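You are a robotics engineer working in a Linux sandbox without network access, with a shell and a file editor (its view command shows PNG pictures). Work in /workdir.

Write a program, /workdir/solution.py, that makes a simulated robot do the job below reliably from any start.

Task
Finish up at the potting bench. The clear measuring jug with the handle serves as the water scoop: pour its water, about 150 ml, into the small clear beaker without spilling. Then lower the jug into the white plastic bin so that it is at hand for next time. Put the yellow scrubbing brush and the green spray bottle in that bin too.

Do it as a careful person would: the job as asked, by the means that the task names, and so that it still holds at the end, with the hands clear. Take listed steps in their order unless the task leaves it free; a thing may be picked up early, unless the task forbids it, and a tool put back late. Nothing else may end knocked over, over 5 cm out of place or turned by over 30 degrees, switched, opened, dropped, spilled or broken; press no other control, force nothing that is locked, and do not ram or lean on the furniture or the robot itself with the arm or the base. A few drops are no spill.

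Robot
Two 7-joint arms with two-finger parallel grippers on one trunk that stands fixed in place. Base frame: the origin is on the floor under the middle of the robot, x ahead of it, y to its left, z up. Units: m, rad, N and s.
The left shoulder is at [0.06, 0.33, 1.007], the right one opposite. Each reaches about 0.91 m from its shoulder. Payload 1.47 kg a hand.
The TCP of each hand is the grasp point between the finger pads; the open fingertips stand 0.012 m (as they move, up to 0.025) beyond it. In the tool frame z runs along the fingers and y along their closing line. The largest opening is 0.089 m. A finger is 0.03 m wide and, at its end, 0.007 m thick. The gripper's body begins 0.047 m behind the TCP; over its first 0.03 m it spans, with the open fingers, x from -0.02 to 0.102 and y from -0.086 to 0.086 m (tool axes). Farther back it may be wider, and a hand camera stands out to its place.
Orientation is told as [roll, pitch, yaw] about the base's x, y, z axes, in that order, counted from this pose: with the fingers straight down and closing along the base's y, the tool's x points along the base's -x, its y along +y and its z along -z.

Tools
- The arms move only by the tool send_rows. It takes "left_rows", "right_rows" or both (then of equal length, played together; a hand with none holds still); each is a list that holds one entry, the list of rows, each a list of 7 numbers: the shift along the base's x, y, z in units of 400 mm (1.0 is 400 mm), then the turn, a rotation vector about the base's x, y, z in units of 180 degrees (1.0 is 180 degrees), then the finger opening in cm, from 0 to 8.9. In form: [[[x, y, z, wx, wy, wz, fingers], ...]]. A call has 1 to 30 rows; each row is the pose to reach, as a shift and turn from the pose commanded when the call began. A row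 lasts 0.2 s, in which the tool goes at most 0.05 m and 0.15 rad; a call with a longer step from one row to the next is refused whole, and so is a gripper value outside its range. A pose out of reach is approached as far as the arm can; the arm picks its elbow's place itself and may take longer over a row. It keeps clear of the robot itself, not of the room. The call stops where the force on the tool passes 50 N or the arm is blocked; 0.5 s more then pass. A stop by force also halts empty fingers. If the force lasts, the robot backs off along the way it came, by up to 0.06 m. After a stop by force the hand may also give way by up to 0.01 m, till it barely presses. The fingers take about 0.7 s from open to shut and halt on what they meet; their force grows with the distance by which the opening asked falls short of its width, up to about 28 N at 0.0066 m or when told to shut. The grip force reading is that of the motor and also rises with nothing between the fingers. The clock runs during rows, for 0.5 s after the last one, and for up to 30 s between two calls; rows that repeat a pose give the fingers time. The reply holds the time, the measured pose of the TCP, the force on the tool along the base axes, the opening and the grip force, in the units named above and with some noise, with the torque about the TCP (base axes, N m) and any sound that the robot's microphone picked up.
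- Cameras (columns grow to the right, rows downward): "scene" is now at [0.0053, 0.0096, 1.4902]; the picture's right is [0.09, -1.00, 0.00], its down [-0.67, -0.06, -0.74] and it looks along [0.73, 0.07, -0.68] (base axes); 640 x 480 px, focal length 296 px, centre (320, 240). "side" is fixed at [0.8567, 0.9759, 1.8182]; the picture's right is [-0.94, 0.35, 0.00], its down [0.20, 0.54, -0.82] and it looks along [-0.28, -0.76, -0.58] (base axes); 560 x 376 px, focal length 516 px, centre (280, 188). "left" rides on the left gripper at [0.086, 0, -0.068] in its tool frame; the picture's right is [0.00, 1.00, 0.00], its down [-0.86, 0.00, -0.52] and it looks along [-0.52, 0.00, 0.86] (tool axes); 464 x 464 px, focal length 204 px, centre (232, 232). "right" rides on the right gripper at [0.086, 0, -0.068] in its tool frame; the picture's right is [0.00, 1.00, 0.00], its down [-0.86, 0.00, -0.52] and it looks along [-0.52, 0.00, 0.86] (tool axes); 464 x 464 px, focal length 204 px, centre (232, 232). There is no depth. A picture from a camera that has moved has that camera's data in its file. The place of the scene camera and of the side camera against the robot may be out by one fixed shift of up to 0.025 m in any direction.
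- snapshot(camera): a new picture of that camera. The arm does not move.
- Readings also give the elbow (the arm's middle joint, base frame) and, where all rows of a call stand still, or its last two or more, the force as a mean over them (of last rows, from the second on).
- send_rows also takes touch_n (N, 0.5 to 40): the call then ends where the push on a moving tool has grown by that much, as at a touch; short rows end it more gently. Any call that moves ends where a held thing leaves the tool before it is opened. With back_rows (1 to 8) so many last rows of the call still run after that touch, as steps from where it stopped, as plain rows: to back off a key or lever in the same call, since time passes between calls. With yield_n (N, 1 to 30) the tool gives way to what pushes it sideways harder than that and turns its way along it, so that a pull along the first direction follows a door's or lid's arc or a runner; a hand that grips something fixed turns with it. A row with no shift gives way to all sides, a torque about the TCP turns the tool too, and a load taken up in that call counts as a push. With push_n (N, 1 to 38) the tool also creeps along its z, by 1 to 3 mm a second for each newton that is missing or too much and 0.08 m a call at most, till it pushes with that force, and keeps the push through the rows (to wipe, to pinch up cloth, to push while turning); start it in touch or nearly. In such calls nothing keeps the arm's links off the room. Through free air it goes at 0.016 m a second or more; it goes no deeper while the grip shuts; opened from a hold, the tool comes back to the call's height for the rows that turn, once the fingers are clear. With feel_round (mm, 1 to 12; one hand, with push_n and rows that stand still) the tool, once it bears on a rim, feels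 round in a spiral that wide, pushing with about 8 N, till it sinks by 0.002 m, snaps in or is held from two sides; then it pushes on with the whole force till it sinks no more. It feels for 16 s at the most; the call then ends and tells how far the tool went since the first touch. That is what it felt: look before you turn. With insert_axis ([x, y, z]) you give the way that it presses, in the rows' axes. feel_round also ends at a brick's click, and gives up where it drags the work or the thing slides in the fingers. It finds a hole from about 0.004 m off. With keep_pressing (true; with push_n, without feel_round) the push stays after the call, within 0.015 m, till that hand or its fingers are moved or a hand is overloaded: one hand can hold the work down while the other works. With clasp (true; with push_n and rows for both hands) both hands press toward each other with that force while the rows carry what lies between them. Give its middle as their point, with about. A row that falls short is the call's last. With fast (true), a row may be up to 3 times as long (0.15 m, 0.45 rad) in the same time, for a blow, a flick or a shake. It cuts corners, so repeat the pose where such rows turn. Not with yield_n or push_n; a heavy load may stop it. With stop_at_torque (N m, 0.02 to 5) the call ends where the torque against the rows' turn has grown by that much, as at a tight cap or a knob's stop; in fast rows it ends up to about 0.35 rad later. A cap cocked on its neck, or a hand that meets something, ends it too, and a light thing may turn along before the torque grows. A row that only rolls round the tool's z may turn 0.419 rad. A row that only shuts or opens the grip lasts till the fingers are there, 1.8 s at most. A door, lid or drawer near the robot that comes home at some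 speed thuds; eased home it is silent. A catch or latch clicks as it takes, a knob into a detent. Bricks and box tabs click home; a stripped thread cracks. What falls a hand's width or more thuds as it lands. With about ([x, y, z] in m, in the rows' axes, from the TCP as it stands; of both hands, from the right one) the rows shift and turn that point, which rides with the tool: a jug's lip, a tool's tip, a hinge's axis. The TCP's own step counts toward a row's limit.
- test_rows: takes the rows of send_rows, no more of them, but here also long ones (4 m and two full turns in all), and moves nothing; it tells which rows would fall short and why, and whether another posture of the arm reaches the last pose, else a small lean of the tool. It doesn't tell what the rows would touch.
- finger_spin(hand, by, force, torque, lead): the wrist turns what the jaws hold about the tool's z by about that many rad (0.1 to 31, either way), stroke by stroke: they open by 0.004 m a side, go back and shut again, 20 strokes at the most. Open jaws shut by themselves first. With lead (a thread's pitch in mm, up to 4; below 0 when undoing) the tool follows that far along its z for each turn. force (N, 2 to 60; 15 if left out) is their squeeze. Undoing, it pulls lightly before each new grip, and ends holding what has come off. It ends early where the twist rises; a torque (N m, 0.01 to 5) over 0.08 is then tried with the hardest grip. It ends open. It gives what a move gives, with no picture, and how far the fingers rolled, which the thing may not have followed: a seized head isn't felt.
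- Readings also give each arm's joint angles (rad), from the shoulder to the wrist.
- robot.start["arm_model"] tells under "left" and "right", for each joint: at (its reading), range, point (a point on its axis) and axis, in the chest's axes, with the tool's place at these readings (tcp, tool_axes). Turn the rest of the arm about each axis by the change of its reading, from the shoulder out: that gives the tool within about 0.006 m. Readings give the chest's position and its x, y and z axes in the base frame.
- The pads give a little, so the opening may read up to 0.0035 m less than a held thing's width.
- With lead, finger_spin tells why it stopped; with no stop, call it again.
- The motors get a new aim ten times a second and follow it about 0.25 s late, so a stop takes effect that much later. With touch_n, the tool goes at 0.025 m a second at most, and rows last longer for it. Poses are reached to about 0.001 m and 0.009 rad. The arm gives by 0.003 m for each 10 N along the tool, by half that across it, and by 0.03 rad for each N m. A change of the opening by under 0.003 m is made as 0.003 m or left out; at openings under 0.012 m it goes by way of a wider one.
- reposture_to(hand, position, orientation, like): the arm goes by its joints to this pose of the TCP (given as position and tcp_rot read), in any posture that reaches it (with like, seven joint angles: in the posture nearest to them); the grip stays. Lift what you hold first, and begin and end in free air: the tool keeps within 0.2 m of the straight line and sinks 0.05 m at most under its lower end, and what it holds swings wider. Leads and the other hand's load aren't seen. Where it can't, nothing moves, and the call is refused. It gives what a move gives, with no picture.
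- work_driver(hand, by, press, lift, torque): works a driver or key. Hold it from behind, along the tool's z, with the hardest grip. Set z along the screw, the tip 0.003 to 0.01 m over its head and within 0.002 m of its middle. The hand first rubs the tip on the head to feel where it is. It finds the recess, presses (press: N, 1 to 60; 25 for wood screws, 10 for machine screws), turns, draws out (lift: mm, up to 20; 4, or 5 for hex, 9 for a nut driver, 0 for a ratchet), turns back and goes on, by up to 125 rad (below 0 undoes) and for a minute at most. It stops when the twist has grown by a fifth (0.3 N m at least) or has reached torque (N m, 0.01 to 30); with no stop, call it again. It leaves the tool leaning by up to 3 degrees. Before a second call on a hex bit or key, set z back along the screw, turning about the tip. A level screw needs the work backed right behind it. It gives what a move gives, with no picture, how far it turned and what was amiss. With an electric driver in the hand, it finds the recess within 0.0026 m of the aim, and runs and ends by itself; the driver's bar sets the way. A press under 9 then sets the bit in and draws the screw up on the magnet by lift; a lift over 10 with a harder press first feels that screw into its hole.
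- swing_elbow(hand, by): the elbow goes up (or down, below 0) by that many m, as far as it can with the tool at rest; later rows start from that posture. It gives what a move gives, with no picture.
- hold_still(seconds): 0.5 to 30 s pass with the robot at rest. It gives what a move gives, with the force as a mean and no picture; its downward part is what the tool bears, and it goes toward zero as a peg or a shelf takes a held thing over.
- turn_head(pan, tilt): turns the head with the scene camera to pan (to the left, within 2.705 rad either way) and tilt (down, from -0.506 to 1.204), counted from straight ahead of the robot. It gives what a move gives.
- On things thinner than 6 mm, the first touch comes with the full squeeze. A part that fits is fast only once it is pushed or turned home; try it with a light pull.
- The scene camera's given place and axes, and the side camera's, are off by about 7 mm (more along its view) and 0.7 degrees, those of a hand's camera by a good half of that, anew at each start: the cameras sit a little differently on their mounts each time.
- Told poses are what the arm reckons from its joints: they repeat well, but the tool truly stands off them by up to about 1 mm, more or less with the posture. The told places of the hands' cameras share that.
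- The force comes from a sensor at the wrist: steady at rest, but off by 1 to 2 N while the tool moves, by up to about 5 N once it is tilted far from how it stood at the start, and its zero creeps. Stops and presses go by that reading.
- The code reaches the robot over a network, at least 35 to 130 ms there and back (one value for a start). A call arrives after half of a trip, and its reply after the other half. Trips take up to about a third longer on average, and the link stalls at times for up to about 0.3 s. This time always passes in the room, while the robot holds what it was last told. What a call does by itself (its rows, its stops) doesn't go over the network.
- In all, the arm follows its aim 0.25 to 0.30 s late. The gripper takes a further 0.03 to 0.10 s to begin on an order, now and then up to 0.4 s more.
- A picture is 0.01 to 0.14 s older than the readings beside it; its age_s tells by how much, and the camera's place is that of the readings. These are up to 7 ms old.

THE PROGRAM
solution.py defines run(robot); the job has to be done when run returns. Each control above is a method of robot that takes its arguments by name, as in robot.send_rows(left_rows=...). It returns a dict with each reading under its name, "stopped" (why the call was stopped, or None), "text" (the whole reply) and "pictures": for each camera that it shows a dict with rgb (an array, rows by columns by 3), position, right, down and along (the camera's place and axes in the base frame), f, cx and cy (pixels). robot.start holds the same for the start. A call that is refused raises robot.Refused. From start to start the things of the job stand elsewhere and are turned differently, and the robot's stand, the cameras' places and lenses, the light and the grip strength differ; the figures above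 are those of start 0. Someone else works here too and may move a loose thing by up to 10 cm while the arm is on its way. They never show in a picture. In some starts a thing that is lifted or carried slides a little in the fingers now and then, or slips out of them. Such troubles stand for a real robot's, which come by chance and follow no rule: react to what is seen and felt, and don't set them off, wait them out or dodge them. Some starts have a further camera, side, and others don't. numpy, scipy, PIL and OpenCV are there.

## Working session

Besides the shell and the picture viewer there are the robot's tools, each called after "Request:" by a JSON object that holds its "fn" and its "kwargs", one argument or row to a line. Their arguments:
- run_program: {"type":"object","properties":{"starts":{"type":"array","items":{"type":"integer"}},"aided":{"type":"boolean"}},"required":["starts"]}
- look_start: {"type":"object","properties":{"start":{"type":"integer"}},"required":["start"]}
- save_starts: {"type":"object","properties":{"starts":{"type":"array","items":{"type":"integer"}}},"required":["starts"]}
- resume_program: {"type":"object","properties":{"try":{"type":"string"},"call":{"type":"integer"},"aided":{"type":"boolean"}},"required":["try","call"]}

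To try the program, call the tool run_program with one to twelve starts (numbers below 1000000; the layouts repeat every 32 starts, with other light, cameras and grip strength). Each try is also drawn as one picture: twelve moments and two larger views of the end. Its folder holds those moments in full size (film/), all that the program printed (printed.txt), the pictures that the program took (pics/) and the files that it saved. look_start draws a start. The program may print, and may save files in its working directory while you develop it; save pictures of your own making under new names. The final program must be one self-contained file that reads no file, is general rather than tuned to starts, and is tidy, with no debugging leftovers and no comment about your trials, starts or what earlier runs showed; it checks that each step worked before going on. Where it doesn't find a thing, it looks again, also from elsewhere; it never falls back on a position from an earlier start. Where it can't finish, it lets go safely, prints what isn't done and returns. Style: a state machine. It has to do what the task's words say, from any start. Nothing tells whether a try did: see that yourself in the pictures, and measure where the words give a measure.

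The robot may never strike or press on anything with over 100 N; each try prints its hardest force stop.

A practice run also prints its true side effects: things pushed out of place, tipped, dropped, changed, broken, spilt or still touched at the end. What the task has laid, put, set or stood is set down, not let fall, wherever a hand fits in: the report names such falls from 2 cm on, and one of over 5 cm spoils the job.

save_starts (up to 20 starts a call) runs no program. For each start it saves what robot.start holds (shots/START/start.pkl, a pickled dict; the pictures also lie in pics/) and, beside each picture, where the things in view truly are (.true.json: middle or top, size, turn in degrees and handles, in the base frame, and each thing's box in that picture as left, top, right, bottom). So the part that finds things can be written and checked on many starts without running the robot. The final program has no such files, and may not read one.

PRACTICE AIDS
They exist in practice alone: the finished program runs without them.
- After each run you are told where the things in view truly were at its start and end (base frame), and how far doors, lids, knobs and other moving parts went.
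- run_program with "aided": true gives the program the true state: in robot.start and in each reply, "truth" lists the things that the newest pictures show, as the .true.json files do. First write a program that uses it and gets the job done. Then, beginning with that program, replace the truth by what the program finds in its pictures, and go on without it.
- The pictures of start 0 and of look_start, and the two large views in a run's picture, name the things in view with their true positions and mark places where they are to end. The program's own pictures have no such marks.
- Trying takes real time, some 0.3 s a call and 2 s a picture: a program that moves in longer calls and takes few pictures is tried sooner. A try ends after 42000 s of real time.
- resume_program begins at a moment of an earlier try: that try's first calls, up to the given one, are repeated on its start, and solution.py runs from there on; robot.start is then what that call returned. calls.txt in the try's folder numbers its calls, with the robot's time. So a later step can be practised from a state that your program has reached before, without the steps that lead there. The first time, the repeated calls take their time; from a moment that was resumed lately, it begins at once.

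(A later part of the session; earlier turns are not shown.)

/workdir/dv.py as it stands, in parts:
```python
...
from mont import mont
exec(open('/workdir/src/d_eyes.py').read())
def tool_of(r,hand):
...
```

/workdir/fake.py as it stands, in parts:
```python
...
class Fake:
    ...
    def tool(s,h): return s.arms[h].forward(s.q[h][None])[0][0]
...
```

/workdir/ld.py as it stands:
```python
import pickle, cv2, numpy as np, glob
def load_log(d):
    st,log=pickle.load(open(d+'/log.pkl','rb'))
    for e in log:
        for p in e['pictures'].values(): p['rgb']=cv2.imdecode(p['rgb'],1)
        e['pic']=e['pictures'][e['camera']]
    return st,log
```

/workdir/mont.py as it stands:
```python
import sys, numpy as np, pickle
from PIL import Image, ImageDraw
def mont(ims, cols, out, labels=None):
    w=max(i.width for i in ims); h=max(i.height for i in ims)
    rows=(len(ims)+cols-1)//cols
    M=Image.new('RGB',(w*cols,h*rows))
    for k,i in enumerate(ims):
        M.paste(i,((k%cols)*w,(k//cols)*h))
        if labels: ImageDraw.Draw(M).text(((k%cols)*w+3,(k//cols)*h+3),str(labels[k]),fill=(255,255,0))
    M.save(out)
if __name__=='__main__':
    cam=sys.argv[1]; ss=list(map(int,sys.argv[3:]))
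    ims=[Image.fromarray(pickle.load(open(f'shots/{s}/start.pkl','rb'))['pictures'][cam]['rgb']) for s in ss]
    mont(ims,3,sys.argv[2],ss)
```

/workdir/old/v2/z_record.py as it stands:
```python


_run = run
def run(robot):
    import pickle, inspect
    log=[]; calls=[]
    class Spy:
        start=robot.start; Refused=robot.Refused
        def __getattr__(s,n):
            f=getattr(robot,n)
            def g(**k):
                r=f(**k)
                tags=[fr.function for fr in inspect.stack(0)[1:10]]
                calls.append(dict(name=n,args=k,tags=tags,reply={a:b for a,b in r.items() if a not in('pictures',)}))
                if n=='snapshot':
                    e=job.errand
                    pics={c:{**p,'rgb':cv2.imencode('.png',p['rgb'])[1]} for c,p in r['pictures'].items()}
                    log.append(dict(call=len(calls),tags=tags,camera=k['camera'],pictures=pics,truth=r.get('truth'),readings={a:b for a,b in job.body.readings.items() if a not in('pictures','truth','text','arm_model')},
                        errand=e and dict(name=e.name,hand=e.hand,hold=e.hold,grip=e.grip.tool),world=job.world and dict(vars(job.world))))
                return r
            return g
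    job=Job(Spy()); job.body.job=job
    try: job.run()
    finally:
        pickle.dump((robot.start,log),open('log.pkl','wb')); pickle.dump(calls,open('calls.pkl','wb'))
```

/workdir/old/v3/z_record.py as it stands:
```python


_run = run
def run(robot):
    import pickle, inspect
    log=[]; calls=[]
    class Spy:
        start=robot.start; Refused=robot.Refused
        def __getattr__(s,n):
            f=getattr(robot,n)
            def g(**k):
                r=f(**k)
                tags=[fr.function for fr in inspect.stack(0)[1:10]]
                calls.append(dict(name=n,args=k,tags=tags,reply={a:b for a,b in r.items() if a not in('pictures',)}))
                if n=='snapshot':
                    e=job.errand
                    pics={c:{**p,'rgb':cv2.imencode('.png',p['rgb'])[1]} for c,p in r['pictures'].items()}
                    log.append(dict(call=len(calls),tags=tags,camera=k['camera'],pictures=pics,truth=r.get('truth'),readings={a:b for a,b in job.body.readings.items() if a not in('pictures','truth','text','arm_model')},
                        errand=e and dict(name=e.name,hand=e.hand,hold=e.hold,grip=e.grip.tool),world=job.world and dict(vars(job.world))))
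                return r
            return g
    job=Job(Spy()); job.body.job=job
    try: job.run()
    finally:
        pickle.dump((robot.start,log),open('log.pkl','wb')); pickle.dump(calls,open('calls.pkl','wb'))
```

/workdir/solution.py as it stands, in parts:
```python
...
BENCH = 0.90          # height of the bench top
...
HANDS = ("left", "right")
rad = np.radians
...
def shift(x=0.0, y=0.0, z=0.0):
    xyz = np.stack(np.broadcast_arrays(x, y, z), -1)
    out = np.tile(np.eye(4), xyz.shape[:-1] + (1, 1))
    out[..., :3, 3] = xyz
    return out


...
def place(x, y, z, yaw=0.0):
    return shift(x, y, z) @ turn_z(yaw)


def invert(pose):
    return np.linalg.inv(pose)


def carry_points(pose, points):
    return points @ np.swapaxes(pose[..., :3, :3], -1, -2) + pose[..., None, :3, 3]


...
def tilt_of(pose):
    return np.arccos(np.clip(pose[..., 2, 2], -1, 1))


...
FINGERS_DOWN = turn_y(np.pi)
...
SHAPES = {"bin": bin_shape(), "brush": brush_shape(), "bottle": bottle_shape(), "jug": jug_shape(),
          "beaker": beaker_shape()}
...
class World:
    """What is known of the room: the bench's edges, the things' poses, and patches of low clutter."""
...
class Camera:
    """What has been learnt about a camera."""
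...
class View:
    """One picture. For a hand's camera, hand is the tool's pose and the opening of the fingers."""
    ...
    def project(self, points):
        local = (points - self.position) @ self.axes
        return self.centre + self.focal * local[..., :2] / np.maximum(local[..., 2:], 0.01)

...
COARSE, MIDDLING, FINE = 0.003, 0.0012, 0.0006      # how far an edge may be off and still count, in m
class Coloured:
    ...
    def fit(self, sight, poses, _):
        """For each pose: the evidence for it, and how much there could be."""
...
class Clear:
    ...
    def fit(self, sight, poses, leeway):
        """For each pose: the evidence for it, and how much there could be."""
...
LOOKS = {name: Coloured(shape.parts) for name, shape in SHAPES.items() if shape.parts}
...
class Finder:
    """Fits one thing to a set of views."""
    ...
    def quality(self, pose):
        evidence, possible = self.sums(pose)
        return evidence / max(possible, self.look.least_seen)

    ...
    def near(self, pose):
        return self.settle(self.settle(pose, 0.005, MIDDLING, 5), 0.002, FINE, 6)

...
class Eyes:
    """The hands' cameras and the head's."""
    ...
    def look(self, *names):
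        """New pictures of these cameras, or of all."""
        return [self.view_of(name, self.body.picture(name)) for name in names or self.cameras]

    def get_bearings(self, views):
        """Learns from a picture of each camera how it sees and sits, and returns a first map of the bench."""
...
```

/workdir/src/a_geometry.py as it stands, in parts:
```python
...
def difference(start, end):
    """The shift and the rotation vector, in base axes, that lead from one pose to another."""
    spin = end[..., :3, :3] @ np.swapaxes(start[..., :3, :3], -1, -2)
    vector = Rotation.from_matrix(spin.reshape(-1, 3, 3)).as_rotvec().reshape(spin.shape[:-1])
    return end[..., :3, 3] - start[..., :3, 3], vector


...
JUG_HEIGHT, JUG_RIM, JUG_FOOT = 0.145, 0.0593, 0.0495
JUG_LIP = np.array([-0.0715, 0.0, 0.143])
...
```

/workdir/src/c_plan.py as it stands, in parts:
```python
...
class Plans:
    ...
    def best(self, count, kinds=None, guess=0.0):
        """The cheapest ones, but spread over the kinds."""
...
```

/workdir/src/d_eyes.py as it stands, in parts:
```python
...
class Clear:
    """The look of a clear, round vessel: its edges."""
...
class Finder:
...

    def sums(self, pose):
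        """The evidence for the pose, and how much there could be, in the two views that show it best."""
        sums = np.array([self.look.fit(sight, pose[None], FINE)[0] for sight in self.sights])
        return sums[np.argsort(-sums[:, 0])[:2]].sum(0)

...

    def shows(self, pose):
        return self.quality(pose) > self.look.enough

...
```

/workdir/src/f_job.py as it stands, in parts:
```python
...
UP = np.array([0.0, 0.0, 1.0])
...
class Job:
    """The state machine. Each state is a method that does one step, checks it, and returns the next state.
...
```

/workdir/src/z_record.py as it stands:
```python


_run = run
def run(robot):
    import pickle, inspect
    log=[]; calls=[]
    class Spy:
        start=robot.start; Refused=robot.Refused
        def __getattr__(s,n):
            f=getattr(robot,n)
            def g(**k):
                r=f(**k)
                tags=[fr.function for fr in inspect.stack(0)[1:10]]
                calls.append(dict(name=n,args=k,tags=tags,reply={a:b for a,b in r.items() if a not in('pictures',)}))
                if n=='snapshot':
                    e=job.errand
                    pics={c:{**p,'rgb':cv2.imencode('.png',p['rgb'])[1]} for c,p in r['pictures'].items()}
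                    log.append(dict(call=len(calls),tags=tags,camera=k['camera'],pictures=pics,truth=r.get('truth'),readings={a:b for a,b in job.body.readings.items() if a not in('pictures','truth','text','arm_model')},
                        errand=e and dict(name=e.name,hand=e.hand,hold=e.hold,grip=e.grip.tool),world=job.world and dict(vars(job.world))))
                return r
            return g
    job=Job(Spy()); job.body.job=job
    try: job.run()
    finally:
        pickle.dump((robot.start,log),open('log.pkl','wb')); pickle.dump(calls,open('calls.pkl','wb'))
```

```bash
cd /workdir && ls -l --time-style=full-iso runs/014_start0 runs/014_start10 | awk '{print $7,$9}'; cat > rv.py <<'EOF'
"""Helpers to replay the perception of a recorded run (solution.py namespace from src)."""
import pickle, json, glob, time, sys
exec(''.join(open(f'/workdir/src/{f}.py').read() for f in ('a_geometry','b_arm','c_plan','e_body','d_eyes','f_job')))
np.set_printoptions(precision=3,suppress=True,linewidth=200)
from ld import load_log
from PIL import Image
from mont import mont
NAMES={'measuring jug':('jug',-0.015),'lab beaker':('beaker',0.002),'linen basket':('bin',0),'bench brush':('brush',0),'plant mister':('bottle',0.0075)}
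TN={v[0]:k for k,v in NAMES.items()}
CEN={'jug':(0.015,0,0.0725),'brush':(0,0,0.042),'bottle':(-0.0075,0,0.1125),'bin':(0,0,.05),'beaker':(-0.002,0,.0475)}; HAN={'jug':(0.0955,0,0.08),'brush':(-0.0098,0,0.075)}
def true_things(lst):
    out={}
    for t in lst:
        if t['name'] in NAMES:
            n,dx=NAMES[t['name']]; out[n]=place(t['centre'][0],t['centre'][1],t.get('foot_top_z',[BENCH])[0],rad(t['yaw']))@shift(dx,0,0)
    return out
def tool_of(r,hand):
    pose = shift(*r[hand + "_position"]); pose[:3, :3] = Rotation.from_euler("xyz", r[hand + "_tcp_rot"]).as_matrix()
    return pose @ FINGERS_DOWN
def view_of(e,C):
    c=e['camera']; return View(e['pic'],C[c],None if c=='scene' else (tool_of(e['readings'],c),e['readings'][c+'_width']))
def errs(n,P,t):
    o=[np.round((carry_points(P,np.array([CEN[n]]))[0]-t['centre'])*1000).astype(int)]
    if n in HAN: o.append(np.round((carry_points(P,np.array([HAN[n]]))[0]-t['handles'][0])*1000).astype(int))
    return np.hstack(o+[round(np.degrees(tilt_of(P)))-t.get('tilt',0)])
def short(n,P,truth):
    t=[t for t in truth or [] if t['name']==TN[n]]
    if P is None: return 'None'
    if not t: return '?'
    a=errs(n,P,t[0]); return f'{np.abs(a[:-1]).max()}/{a[-1]}'
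def overlay(v,rgb,items,scale=1,col=(0,255,255)):
    im=cv2.resize(rgb,None,fx=scale,fy=scale,interpolation=cv2.INTER_CUBIC).copy()
    for name,P in items:
      if SHAPES[name].parts:
        for _,part in SHAPES[name].parts:
            px=(v.project(carry_points(P,part))+0.5)*scale-0.5
            cv2.polylines(im,[cv2.convexHull(np.round(np.clip(px,-3000,3000)*8).astype(np.int32))],True,col,1,cv2.LINE_AA,3)
      else:
        for c in LOOKS[name].curves:
            px=(v.project(carry_points(P,c.points))+0.5)*scale-0.5
            for p in px: cv2.circle(im,tuple(int(x) for x in np.round(np.clip(p,-3000,3000))),1,col,-1)
    return im
def crop(v,im,point,scale,size=400):
    c=((v.project(np.array([point]))[0]+0.5)*scale).astype(int)
    return Image.fromarray(im).crop((c[0]-size//2,c[1]-size//2,c[0]+size//2,c[1]+size//2))
class Run:
    def __init__(s,d):
        s.st,s.log=load_log('/workdir/runs/'+d); s.d=d
        s.at={e['call']:i for i,e in enumerate(s.log)}
        cams=[e['cams'] for e in s.log if e.get('cams')]
        if cams: s.C={c:Camera(**k) for c,k in cams[-1].items()}
        else:
            s.C={c:Camera() for c in ('left','right','scene')}
            eyes=Eyes.__new__(Eyes); eyes.first_views=[View(s.st['pictures'][h],s.C[h],(tool_of(s.st,h),s.st[h+'_width'])) for h in HANDS]
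            eyes.get_bearings([view_of(e,s.C) for e in s.log[:3]])
    def views(s,*calls): return [view_of(s.log[s.at[c]],s.C) for c in calls]
    def e(s,call): return s.log[s.at[call]]
    def world(s,call): return World(**s.e(call)['world'])
    def truth(s,*calls): return [t for c in calls for t in s.e(c)['truth'] or []]
    def groups(s):
        out=[]
        for e in s.log:
            if out and e['call']==out[-1][-1]+1 and e['camera'] not in [s.e(c)['camera'] for c in out[-1]] and s.e(out[-1][-1])['camera']!='scene' and s.e(out[-1][0])['camera']=='left': out[-1].append(e['call'])
            else: out.append([e['call']])
        return out
    def state(s,call): return [t for t in s.e(call)['tags'] if t not in('call','picture','look','g','<listcomp>','<module>','run')]
EOF
cat > q1.py <<'EOF'
from rv import *
R=Run('014_start0'); ims=[]
for g in ([27,28,29],[31,32,33],[35,36,37]):
    V=R.views(*g); w=R.world(g[0]); F=Finder('beaker',V,w); P=F.near(w.things['beaker'])
    print(g,short('beaker',P,R.truth(*g)),F.quality(P),[F.look.fit(s,P[None],FINE)[0] for s in F.sights])
    E=R.e(g[0])['errand']; J=tool_of(R.e(g[0])['readings'],E['hand'])@invert(E['hold']); print('jug',short('jug',J,R.truth(*g)))
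    for c,v in zip(g,V): ims.append(crop(v,overlay(v,R.e(c)['pic']['rgb'],[('beaker',P)],2),P[:3,3]+(0,0,0.08),2))
mont(ims,3,'v/a.png')
EOF
OMP_NUM_THREADS=1 python3 q1.py
```

```text
 
 
03:15:52.063013111 calls.pkl
00:00:00.000000000 calls.txt
03:16:22.945348430 film
00:00:00.000000000 film.png
03:15:52.057347127 log.pkl
03:15:51.304014899 pics
03:15:52.041347126 printed.txt
02:41:16.976826645 solution.py
 
 
 
03:04:49.976601911 calls.pkl
00:00:00.000000000 calls.txt
03:05:24.125320642 film
00:00:00.000000000 film.png
03:04:49.969319201 log.pkl
03:04:49.208329451 pics
03:04:49.961319201 printed.txt
02:41:14.017341488 solution.py
[27, 28, 29] 1/0 0.4532014094382886 [array([31.238, 83.2  ]), array([35.622, 83.2  ]), array([39.791, 83.2  ])]
jug 2/1
[31, 32, 33] 1/0 0.36594277267675707 [array([11.71, 83.2 ]), array([26.157, 58.1  ]), array([25.55, 83.2 ])]
jug 1/1
[35, 36, 37] 1/0 0.26049372558234696 [array([ 7.708, 83.2  ]), array([26.614, 56.3  ]), array([ 9.725, 83.2  ])]
jug 1/1
```

View /workdir/v/a.png

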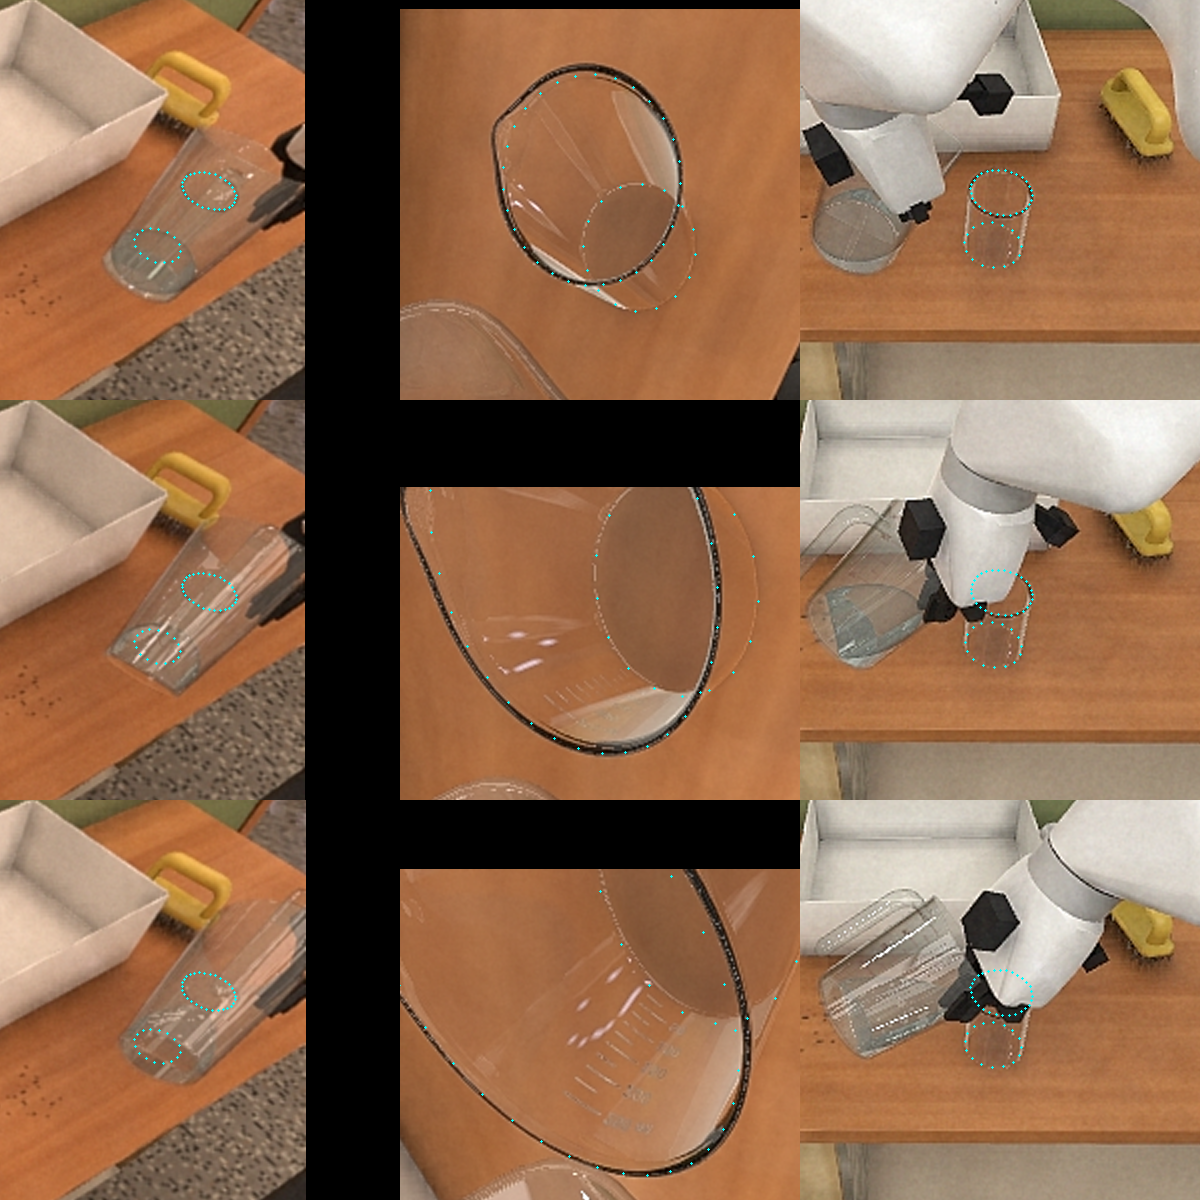

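```bash
cd /workdir && python3 - <<'EOF'
p='src/d_eyes.py'; s=open(p).read()
old=s[s.index('    def sums(self, pose):'):s.index('    def shows(self, pose):')]
new='''    def sums(self, pose, count=2):
        """The evidence for the pose, and how much there could be, in so many views that show it best."""
        sums = np.array([self.look.fit(sight, pose[None], FINE)[0] for sight in self.sights])
        return sums[np.argsort(-sums[:, 0])[:count]].sum(0)

    def quality(self, pose):
        """The share of the possible evidence. One view will do if the thing is hidden in the others."""
        one, two = (evidence / max(possible, self.look.least_seen)
                    for evidence, possible in (self.sums(pose, 1), self.sums(pose)))
        return max(0.85 * one, two)

'''
open(p,'w').write(s.replace(old,new))
open('src/z_record.py','w').write('''

_run = run
def run(robot):
    import pickle, inspect, time
    log=[]; calls=[]; fits=[]
    def state():
        e=job.errand
        return dict(errand=e and dict(name=e.name,hand=e.hand,hold=e.hold,grip=e.grip.tool,play=e.grip.play,up=e.up,goal=e.goal),world=job.world and dict(vars(job.world)))
    class Spy:
        start=robot.start; Refused=robot.Refused
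        def __getattr__(s,n):
            f=getattr(robot,n)
            def g(**k):
                tags=[fr.function for fr in inspect.stack(0)[1:10]]; t0=time.time()
                try: r=f(**k)
                except robot.Refused as why:
                    print('refused',len(calls),n,str(why)[:90]); raise
                calls.append(dict(name=n,args=k,tags=tags,reply={a:b for a,b in r.items() if a not in('pictures',)},wall=(t0,time.time()),**state()))
                if n=='snapshot':
                    pics={c:{**p,'rgb':cv2.imencode('.png',p['rgb'])[1]} for c,p in r['pictures'].items()}
                    log.append(dict(call=len(calls),tags=tags,camera=k['camera'],pictures=pics,truth=r.get('truth'),readings={a:b for a,b in job.body.readings.items() if a not in('pictures','truth','text','arm_model')},
                        cams=job.world and {c:dict(vars(v)) for c,v in job.eyes.cameras.items()},**state()))
                return r
            return g
    shows,hold_in=Finder.shows,Finder.hold_in
    def shows2(s,pose):
        fits.append(dict(call=len(calls),kind=inspect.stack(0)[1].function,name=s.name,pose=pose,q=s.quality(pose),views=len(s.sights))); return shows(s,pose)
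    def hold_in2(s,tool,hold,*a):
        h=hold_in(s,tool,hold,*a); pose=tool@invert(h)
        fits.append(dict(call=len(calls),kind='hold',name=s.name,pose=pose,before=tool@invert(hold),q=s.quality(pose),views=len(s.sights),gain=getattr(s,'gain',0))); return h
    Finder.shows,Finder.hold_in=shows2,hold_in2
    job=Job(Spy())
    try: job.run()
    finally:
        pickle.dump((robot.start,log),open('log.pkl','wb')); pickle.dump(calls,open('calls.pkl','wb')); pickle.dump(fits,open('fits.pkl','wb'))
''')
EOF
cat > q2.py <<'EOF'
from rv import *
for d in sys.argv[1:]:
    R=Run(d); G=R.groups(); print(d)
    for g,nx in zip(G,G[1:]+G[-1:]):
        E=R.e(nx[0])['errand']; w=R.e(nx[0])['world']; T=R.truth(*g); out=[]
        for n,P in w['things'].items():
            if E and E['name']==n and E['hold'] is not None: P=tool_of(R.e(g[0])['readings'],E['hand'])@invert(E['hold']); n2=n.upper()
            else: n2=n
            out.append(f'{n2[:3]} {short(n,P,T)}')
        print(g[0],len(g),R.state(g[0])[:2],' '.join(out))
EOF
OMP_NUM_THREADS=1 python3 q2.py 014_start10; OMP_NUM_THREADS=1 python3 q2.py 014_start0 | tail -22
```

```text
014_start10
6 3 ['survey', '_run_code'] bin 4/0 bru 4/0 bot 3/0 jug 7/0 bea 4/0
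13 1 ['approach', '_run_code'] bin 4/0 bru 4/0 bot 3/0 jug 1/0 bea 4/0
15 1 ['approach', '_run_code'] bin 4/0 bru 4/0 bot 3/0 JUG 59/0 bea 4/0
20 1 ['check_hold', 'take'] bin 4/0 bru 4/0 bot 3/0 JUG 3/-1 bea 4/0
23 1 ['check_hold', 'take'] bin 4/0 bru 4/0 bot 3/0 JUG 3/-1 bea 4/0
25 3 ['check_hold', 'bring'] bin 3/0 bru 4/0 bot 3/0 jug 45/-2 bea 4/0
36 1 ['set_down', '_run_code'] bin 3/0 bru 4/0 bot 3/0 jug 2/0 bea 4/0
40 3 ['survey', '_run_code'] bin 4/0 bru 4/0 bot 3/0 jug 7/0 bea 4/0
47 1 ['approach', '_run_code'] bin 4/0 bru 4/0 bot 3/0 jug 2/0 bea 4/0
49 1 ['approach', '_run_code'] bin 4/0 bru 4/0 bot 3/0 JUG 54/0 bea 4/0
54 1 ['check_hold', 'take'] bin 4/0 bru 4/0 bot 3/0 JUG 4/0 bea 4/0
57 1 ['check_hold', 'take'] bin 4/0 bru 4/0 bot 3/0 JUG 4/0 bea 4/0
60 3 ['check_hold', 'pour'] bin 4/0 bru 4/0 bot 3/0 JUG 4/3 bea 4/0
64 3 ['check_hold', 'pour'] bin 4/0 bru 4/0 bot 3/0 JUG 14/6 bea 4/0
68 3 ['check_hold', 'pour'] bin 4/0 bru 4/0 bot 3/0 JUG 19/8 bea 4/0
78 3 ['check_hold', 'tip_back'] bin 4/0 bru 4/0 bot 3/0 JUG 6/0 bea 4/0
82 3 ['check_hold', 'bring'] bin 1/0 bru 4/0 bot 3/0 jug 132/-1 bea 4/0
93 1 ['set_down', '_run_code'] bin 1/0 bru 4/0 bot 3/0 jug 4/0 bea 4/0
98 3 ['survey', '_run_code'] bin 3/0 bru 4/0 bot 3/0 jug 4/0 bea 4/0
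105 1 ['approach', '_run_code'] bin 3/0 bru 2/0 bot 3/0 jug 4/0 bea 4/0
107 1 ['approach', '_run_code'] bin 3/0 BRU 60/0 bot 3/0 jug 4/0 bea 4/0
112 1 ['check_hold', 'take'] bin 3/0 BRU 1/0 bot 3/0 jug 4/0 bea 4/0
115 1 ['check_hold', 'take'] bin 3/0 BRU 1/0 bot 3/0 jug 4/0 bea 4/0
117 3 ['check_hold', 'bring'] bin 1/0 bru 137/0 bot 3/0 jug 4/0 bea 4/0
128 1 ['set_down', '_run_code'] bin 1/0 bru 2/0 bot 3/0 jug 4/0 bea 4/0
132 3 ['survey', '_run_code'] bin 5/0 bru 2/0 bot 2/0 jug 4/0 bea 4/0
139 1 ['approach', '_run_code'] bin 5/0 bru 2/0 bot 5/0 jug 4/0 bea 4/0
141 1 ['approach', '_run_code'] bin 5/0 bru 2/0 BOT 49/0 jug 4/0 bea 4/0
146 1 ['check_hold', 'take'] bin 5/0 bru 2/0 BOT 3/0 jug 4/0 bea 4/0
149 1 ['check_hold', 'take'] bin 5/0 bru 2/0 BOT 3/0 jug 4/0 bea 4/0
151 3 ['check_hold', 'bring'] bin 5/0 bru 2/0 bot 138/0 jug 4/0 bea 4/0
162 1 ['set_down', '_run_code'] bin 5/0 bru 2/0 bot 7/0 jug 4/0 bea 4/0
166 3 ['survey', '_run_code'] bin 5/0 bru 2/0 bot 7/0 jug 4/0 bea 4/0
98 3 ['check_hold', 'tip_back'] bin 3/0 bru 2/0 bot 2/0 JUG 2/0 bea 1/0
103 3 ['check_hold', 'pour'] bin 3/0 bru 2/0 bot 2/0 JUG 2/1 bea 1/0
107 3 ['check_hold', 'pour'] bin 3/0 bru 2/0 bot 2/0 JUG 1/1 bea 1/0
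111 3 ['check_hold', 'pour'] bin 3/0 bru 2/0 bot 2/0 JUG 2/1 bea 2/0
120 3 ['check_hold', 'tip_back'] bin 3/0 bru 2/0 bot 2/0 JUG 2/1 bea 2/0
124 3 ['check_hold', 'bring'] bin 3/0 bru 2/0 bot 2/0 jug 138/-1 bea 2/0
135 1 ['set_down', '_run_code'] bin 3/0 bru 2/0 bot 2/0 jug 5/0 bea 2/0
139 3 ['survey', '_run_code'] bin 2/0 bru 2/0 bot 2/0 jug 5/0 bea 2/0
146 1 ['approach', '_run_code'] bin 2/0 bru 2/0 bot 2/0 jug 5/0 bea 2/0
148 1 ['approach', '_run_code'] bin 2/0 BRU 55/0 bot 2/0 jug 5/0 bea 2/0
153 1 ['check_hold', 'take'] bin 2/0 BRU 2/1 bot 2/0 jug 5/0 bea 2/0
156 1 ['check_hold', 'take'] bin 2/0 BRU 2/0 bot 2/0 jug 5/0 bea 2/0
158 3 ['check_hold', 'bring'] bin 3/0 bru 180/-1 bot 2/0 jug 5/0 bea 2/0
170 1 ['set_down', '_run_code'] bin 3/0 bru 3/0 bot 2/0 jug 5/0 bea 2/0
176 3 ['survey', '_run_code'] bin 3/0 bru 3/0 bot 1/0 jug 5/0 bea 2/0
183 1 ['approach', '_run_code'] bin 3/0 bru 3/0 bot 4/0 jug 5/0 bea 2/0
185 1 ['approach', '_run_code'] bin 3/0 bru 3/0 BOT 39/0 jug 5/0 bea 2/0
190 1 ['check_hold', 'take'] bin 3/0 bru 3/0 BOT 3/0 jug 5/0 bea 2/0
193 1 ['check_hold', 'take'] bin 3/0 bru 3/0 BOT 3/-1 jug 5/0 bea 2/0
195 3 ['check_hold', 'bring'] bin 2/0 bru 3/0 bot 139/0 jug 5/0 bea 2/0
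206 1 ['set_down', '_run_code'] bin 2/0 bru 3/0 bot 7/0 jug 5/0 bea 2/0
210 3 ['survey', '_run_code'] bin 2/0 bru 3/0 bot 7/0 jug 5/0 bea 2/0
```

```bash
cd /workdir && cat > q3.py <<'EOF'
from rv import *
R=Run(sys.argv[1]); ims=[]
for c0 in map(int,sys.argv[2:]):
    g=[g for g in R.groups() if c0 in g][0]
    V=R.views(*g); w=R.world(g[0]); E=R.e(g[0])['errand']; tool=tool_of(R.e(g[0])['readings'],E['hand']); n=E['name']
    t=[t for t in R.truth(*g) if t['name']==TN[n]][0]
    play={'jug':(0.0005, 0.13, 0.1),'brush':(0.004, 0.04, 0.01),'bottle':(0.002, 0.03, 0.2)}[n]
    F=Finder(n,V,w); H=F.hold_in(tool,E['hold'],E.get('play',play),E.get('up',UP))
    print(g,'grip',errs(n,tool@invert(E['grip']),t),'before',errs(n,tool@invert(E['hold']),t),'after',errs(n,tool@invert(H),t),round(F.gain,1),F.quality(tool@invert(H)).round(2),t)
    for c,v in zip(g,V): ims.append(crop(v,overlay(v,R.e(c)['pic']['rgb'],[(n,tool@invert(H))],1.5),carry_points(tool@invert(H),SHAPES[n].middle)[0],1.5,420))
mont(ims,3,'v/a.png')
EOF
OMP_NUM_THREADS=1 python3 q3.py 014_start10 60 64 68
```

```text
[60, 61, 62] grip [-1 -1 -1 -2 -1  2  2] before [-2  2 -4 -4  1  0  3] after [-2  2 -4 -4  1  0  3] 1.0 0.42 {'name': 'measuring jug', 'centre': [0.527, 0.046, 1.048], 'size': [0.173, 0.12, 0.145], 'yaw': 59.0, 'tilt': 17, 'foot_top_z': [0.953, 1.143], 'handles': [[0.566, 0.11, 1.078]]}
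[64, 65, 66] grip [ 0  0 -2 -2 -2  0  2] before [-1  4 -4 -4  1 -1  3] after [-7  2  8 -5 -7 14  6] 10.4 0.18 {'name': 'measuring jug', 'centre': [0.518, 0.03, 1.052], 'size': [0.173, 0.12, 0.145], 'yaw': 59.0, 'tilt': 42, 'foot_top_z': [0.94, 1.164], 'handles': [[0.546, 0.078, 1.111]]}
[68, 69, 70] grip [ 0  0 -2 -2 -3  0  2] before [ -9   0   6  -9 -10  11   6] after [ -6   1   8   6 -19  11   8] 8.4 0.24 {'name': 'measuring jug', 'centre': [0.514, 0.016, 1.053], 'size': [0.173, 0.12, 0.145], 'yaw': 65.0, 'tilt': 56, 'foot_top_z': [0.935, 1.17], 'handles': [[0.53, 0.053, 1.123]]}
```

View /workdir/v/a.png

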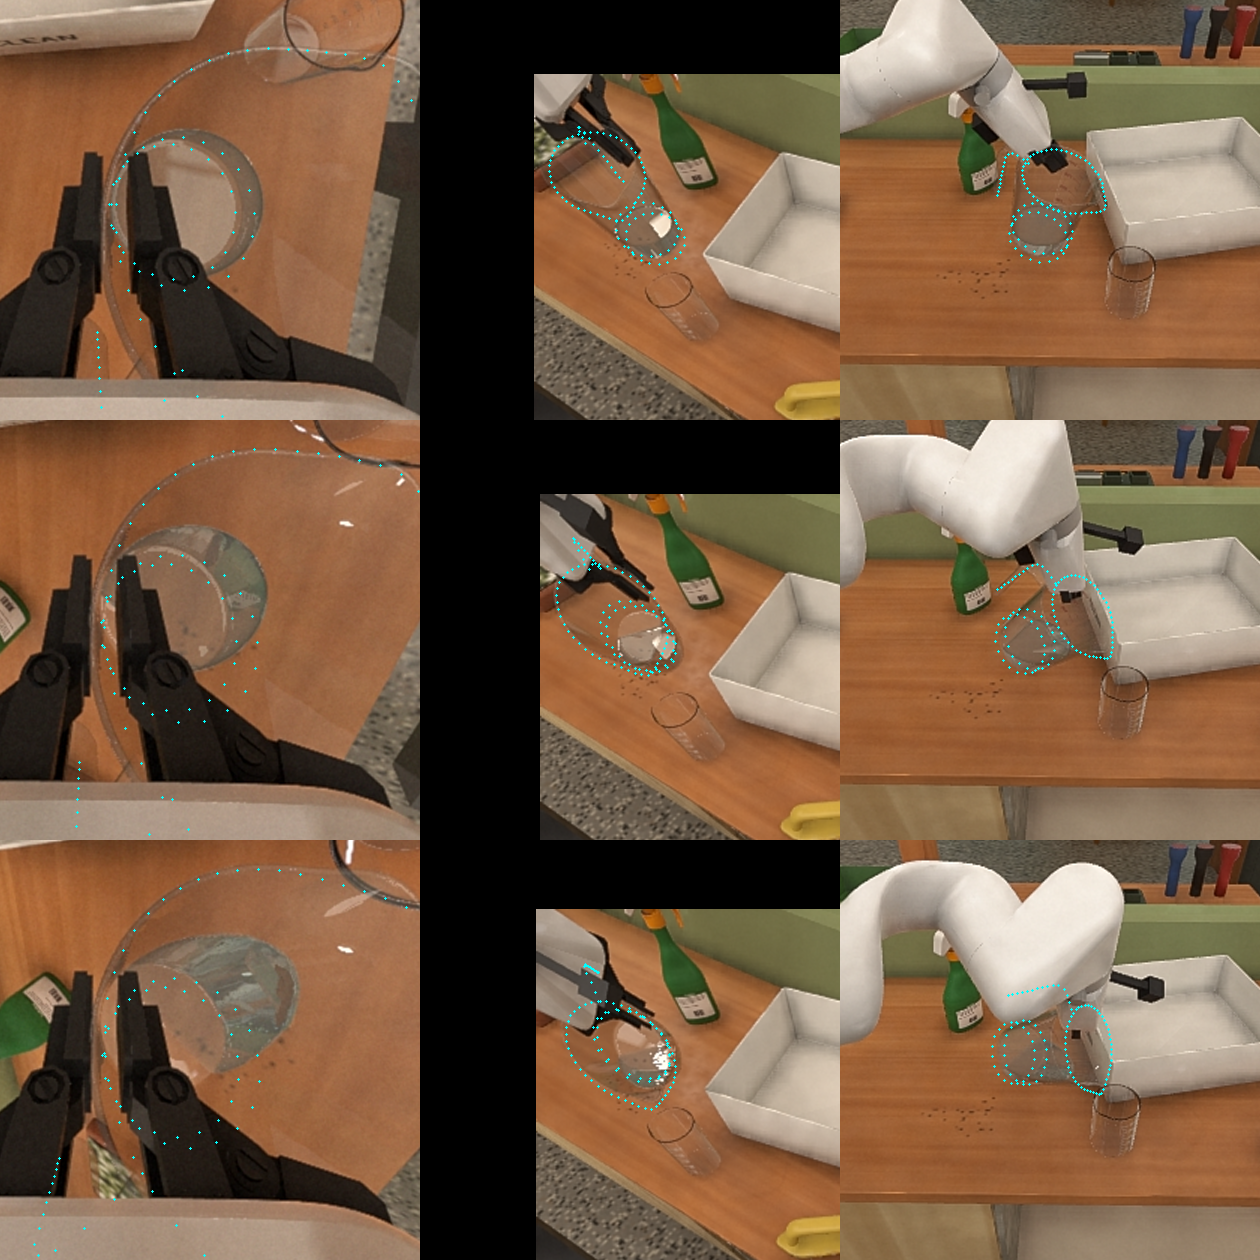

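```bash
cd /workdir && cat > q4.py <<'EOF'
from rv import *
R=Run(sys.argv[1])
def parts(F,P):
    out=[]
    for s in F.sights:
        L=F.look; row=[]
        for c in L.curves:
            row.append(Clear(L.foot,JUG_RIM,L.height,0.0,[c]).fit(s,P[None],FINE)[0])
        row.append(Clear(L.foot,JUG_RIM,L.height,L.side_weight,[]).fit(s,P[None],FINE)[0])
        out.append(' '.join(f'{a:.0f}/{b:.0f}' for a,b in row))
    return ' | '.join(out)
for c0 in map(int,sys.argv[2:]):
    g=[g for g in R.groups() if c0 in g][0]
    V=R.views(*g); w=R.world(g[0]); E=R.e(g[0])['errand']; tool=tool_of(R.e(g[0])['readings'],E['hand']); n=E['name']
    F=Finder(n,V,w); H=F.hold_in(tool,E['hold'],(0.0005, 0.13, 0.1),UP)
    for lab,h in (('grip',E['grip']),('before',E['hold']),('after',H)):
        P=tool@invert(h); print(g[0],lab,parts(F,P),'lip',((carry_points(P,JUG_LIP[None])-carry_points(tool@invert(E['grip']),JUG_LIP[None]))[0]*1000).round(),np.degrees(difference(E['grip'],h)[1]).round(1))
EOF
OMP_NUM_THREADS=1 python3 q4.py 014_start10 54 57 60 64 68 78 82;  OMP_NUM_THREADS=1 python3 q4.py 014_start0 20 23 27 31 35
```

```text
54 grip 4/42 -0/0 2/6 9/12 -0/6 lip [0. 0. 0.] [0. 0. 0.]
54 before 4/42 -0/0 2/6 9/12 -0/6 lip [0. 0. 0.] [0. 0. 0.]
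54 after 20/43 2/0 2/6 10/10 4/6 lip [-1. -1. -6.] [-1.8  1.4 -0.4]
57 grip 5/42 -1/0 2/6 9/12 -0/6 lip [0. 0. 0.] [0. 0. 0.]
57 before 19/43 0/0 2/6 9/10 4/6 lip [-1. -1. -6.] [-1.8  1.4 -0.4]
57 after 19/43 0/0 2/6 9/10 4/6 lip [-1. -1. -6.] [-1.8  1.4 -0.4]
60 grip 4/42 -1/0 3/6 0/0 -2/6 | -0/78 5/30 2/10 0/0 -1/6 | 2/78 4/30 5/10 0/0 3/6 lip [0. 0. 0.] [0. 0. 0.]
60 before 19/43 1/0 4/6 0/0 3/6 | 4/78 4/30 2/10 0/0 -1/6 | 2/78 7/30 4/10 0/0 3/6 lip [ 0.  0. -6.] [-1.8  1.4 -0.4]
60 after 19/43 1/0 4/6 0/0 3/6 | 4/78 4/30 2/10 0/0 -1/6 | 2/78 7/30 4/10 0/0 3/6 lip [ 0.  0. -6.] [-1.8  1.4 -0.4]
64 grip 10/42 -2/0 -0/6 0/0 -2/6 | 2/78 4/30 -0/10 0/0 -0/6 | -6/78 -0/30 5/10 0/0 3/6 lip [0. 0. 0.] [0. 0. 0.]
64 before 16/44 0/0 -0/6 0/0 1/6 | -0/78 5/30 0/10 0/0 -1/6 | -4/78 1/30 4/10 0/0 2/6 lip [ 2.  3. -5.] [-1.8  1.4 -0.4]
64 after 21/38 0/0 -0/6 0/0 1/6 | 6/78 8/30 4/10 0/0 4/6 | -1/78 15/30 5/10 0/0 3/6 lip [-5.  2.  1.] [-5.9  4.5  3.8]
68 grip 2/42 -1/0 -1/6 0/0 -2/6 | -2/78 -2/30 -1/10 0/0 -0/6 | -6/78 -1/30 5/10 0/0 0/6 lip [0. 0. 0.] [0. 0. 0.]
68 before 17/38 0/0 -1/6 0/0 -0/6 | 1/78 -6/30 3/10 0/0 4/6 | -2/78 1/30 3/10 0/0 1/6 lip [-5.  2.  0.] [-5.9  4.5  3.8]
68 after 18/40 -0/0 -1/5 0/0 1/6 | 6/78 12/30 2/10 0/0 5/6 | -0/78 1/30 1/10 0/0 1/6 lip [-15.  12.   0.] [-8.3  5.6 15.1]
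78 grip 3/42 -1/0 4/6 0/0 -3/6 | 1/78 6/30 3/10 0/0 -2/6 | 11/78 8/30 8/10 0/0 5/6 lip [0. 0. 0.] [0. 0. 0.]
78 before 13/40 -0/0 -0/5 0/0 2/6 | 7/78 -2/30 3/10 0/0 2/6 | 8/78 4/30 1/10 0/0 2/6 lip [-17.   8.  -4.] [-8.3  5.6 15.1]
78 after 13/38 1/0 5/6 0/0 6/6 | 24/78 4/30 5/10 0/0 -3/6 | 19/78 11/27 8/10 0/0 2/6 lip [-6.  5.  8.] [-1.2 -1.8  2.5]
82 grip 4/42 -1/0 -0/6 -1/12 -1/6 | 11/75 6/30 -0/10 -1/16 3/6 | 5/78 7/30 4/10 0/16 -0/6 lip [0. 0. 0.] [0. 0. 0.]
82 before 4/38 -0/0 -0/6 0/10 0/6 | 5/62 9/30 -1/10 -2/16 -1/6 | -0/78 10/30 2/10 0/16 -0/6 lip [-6.  3.  9.] [-1.2 -1.8  2.5]
82 after 4/38 -0/0 -0/6 0/10 0/6 | 5/62 9/30 -1/10 -2/16 -1/6 | -0/78 10/30 2/10 0/16 -0/6 lip [-6.  3.  9.] [-1.2 -1.8  2.5]
20 grip 6/34 0/0 3/8 12/13 1/6 lip [0. 0. 0.] [0. 0. 0.]
20 before 6/34 0/0 3/8 12/13 1/6 lip [0. 0. 0.] [0. 0. 0.]
20 after 22/30 0/0 5/8 12/13 4/5 lip [1. 0. 1.] [ 1.9  0.4 -1.2]
23 grip 5/34 0/0 2/8 11/13 1/6 lip [0. 0. 0.] [0. 0. 0.]
23 before 20/30 0/0 3/8 10/13 5/6 lip [1. 0. 1.] [ 1.9  0.4 -1.2]
23 after 20/30 0/0 3/8 10/13 5/6 lip [1. 0. 1.] [ 1.9  0.4 -1.2]
27 grip 6/60 8/30 4/10 0/0 5/6 | 8/34 0/0 2/8 0/0 0/6 | 8/78 21/30 6/10 0/0 3/6 lip [0. 0. 0.] [0. 0. 0.]
27 before 12/54 16/30 5/10 0/0 5/6 | 18/29 0/0 2/8 0/0 5/6 | 3/78 21/30 5/10 0/0 3/6 lip [-0. -1.  1.] [ 1.9  0.4 -1.2]
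27 after 12/54 16/30 5/10 0/0 5/6 | 18/29 0/0 2/8 0/0 5/6 | 3/78 21/30 5/10 0/0 3/6 lip [-0. -1.  1.] [ 1.9  0.4 -1.2]
31 grip 9/58 9/30 -0/10 0/0 6/6 | 7/34 0/0 2/8 0/0 1/6 | -1/78 13/30 7/10 0/0 1/6 lip [0. 0. 0.] [0. 0. 0.]
31 before 14/56 16/30 1/10 0/0 6/6 | 17/30 0/0 2/8 0/0 3/6 | -3/78 12/30 8/10 0/0 1/6 lip [-0. -1.  0.] [ 1.9  0.4 -1.2]
31 after 14/56 16/30 1/10 0/0 6/6 | 17/30 0/0 2/8 0/0 3/6 | -3/78 12/30 8/10 0/0 1/6 lip [-0. -1.  0.] [ 1.9  0.4 -1.2]
35 grip 12/52 8/30 3/10 0/0 5/6 | 7/34 0/0 -0/8 0/0 2/6 | 0/78 5/30 5/10 0/0 1/6 lip [0. 0. 0.] [0. 0. 0.]
35 before 9/52 15/30 4/10 0/0 5/6 | 12/30 0/0 3/8 0/0 4/6 | 2/78 6/30 6/10 0/0 1/6 lip [-0. -1.  0.] [ 1.9  0.4 -1.2]
35 after 9/52 15/30 4/10 0/0 5/6 | 12/30 0/0 3/8 0/0 4/6 | 2/78 6/30 6/10 0/0 1/6 lip [-0. -1.  0.] [ 1.9  0.4 -1.2]
```

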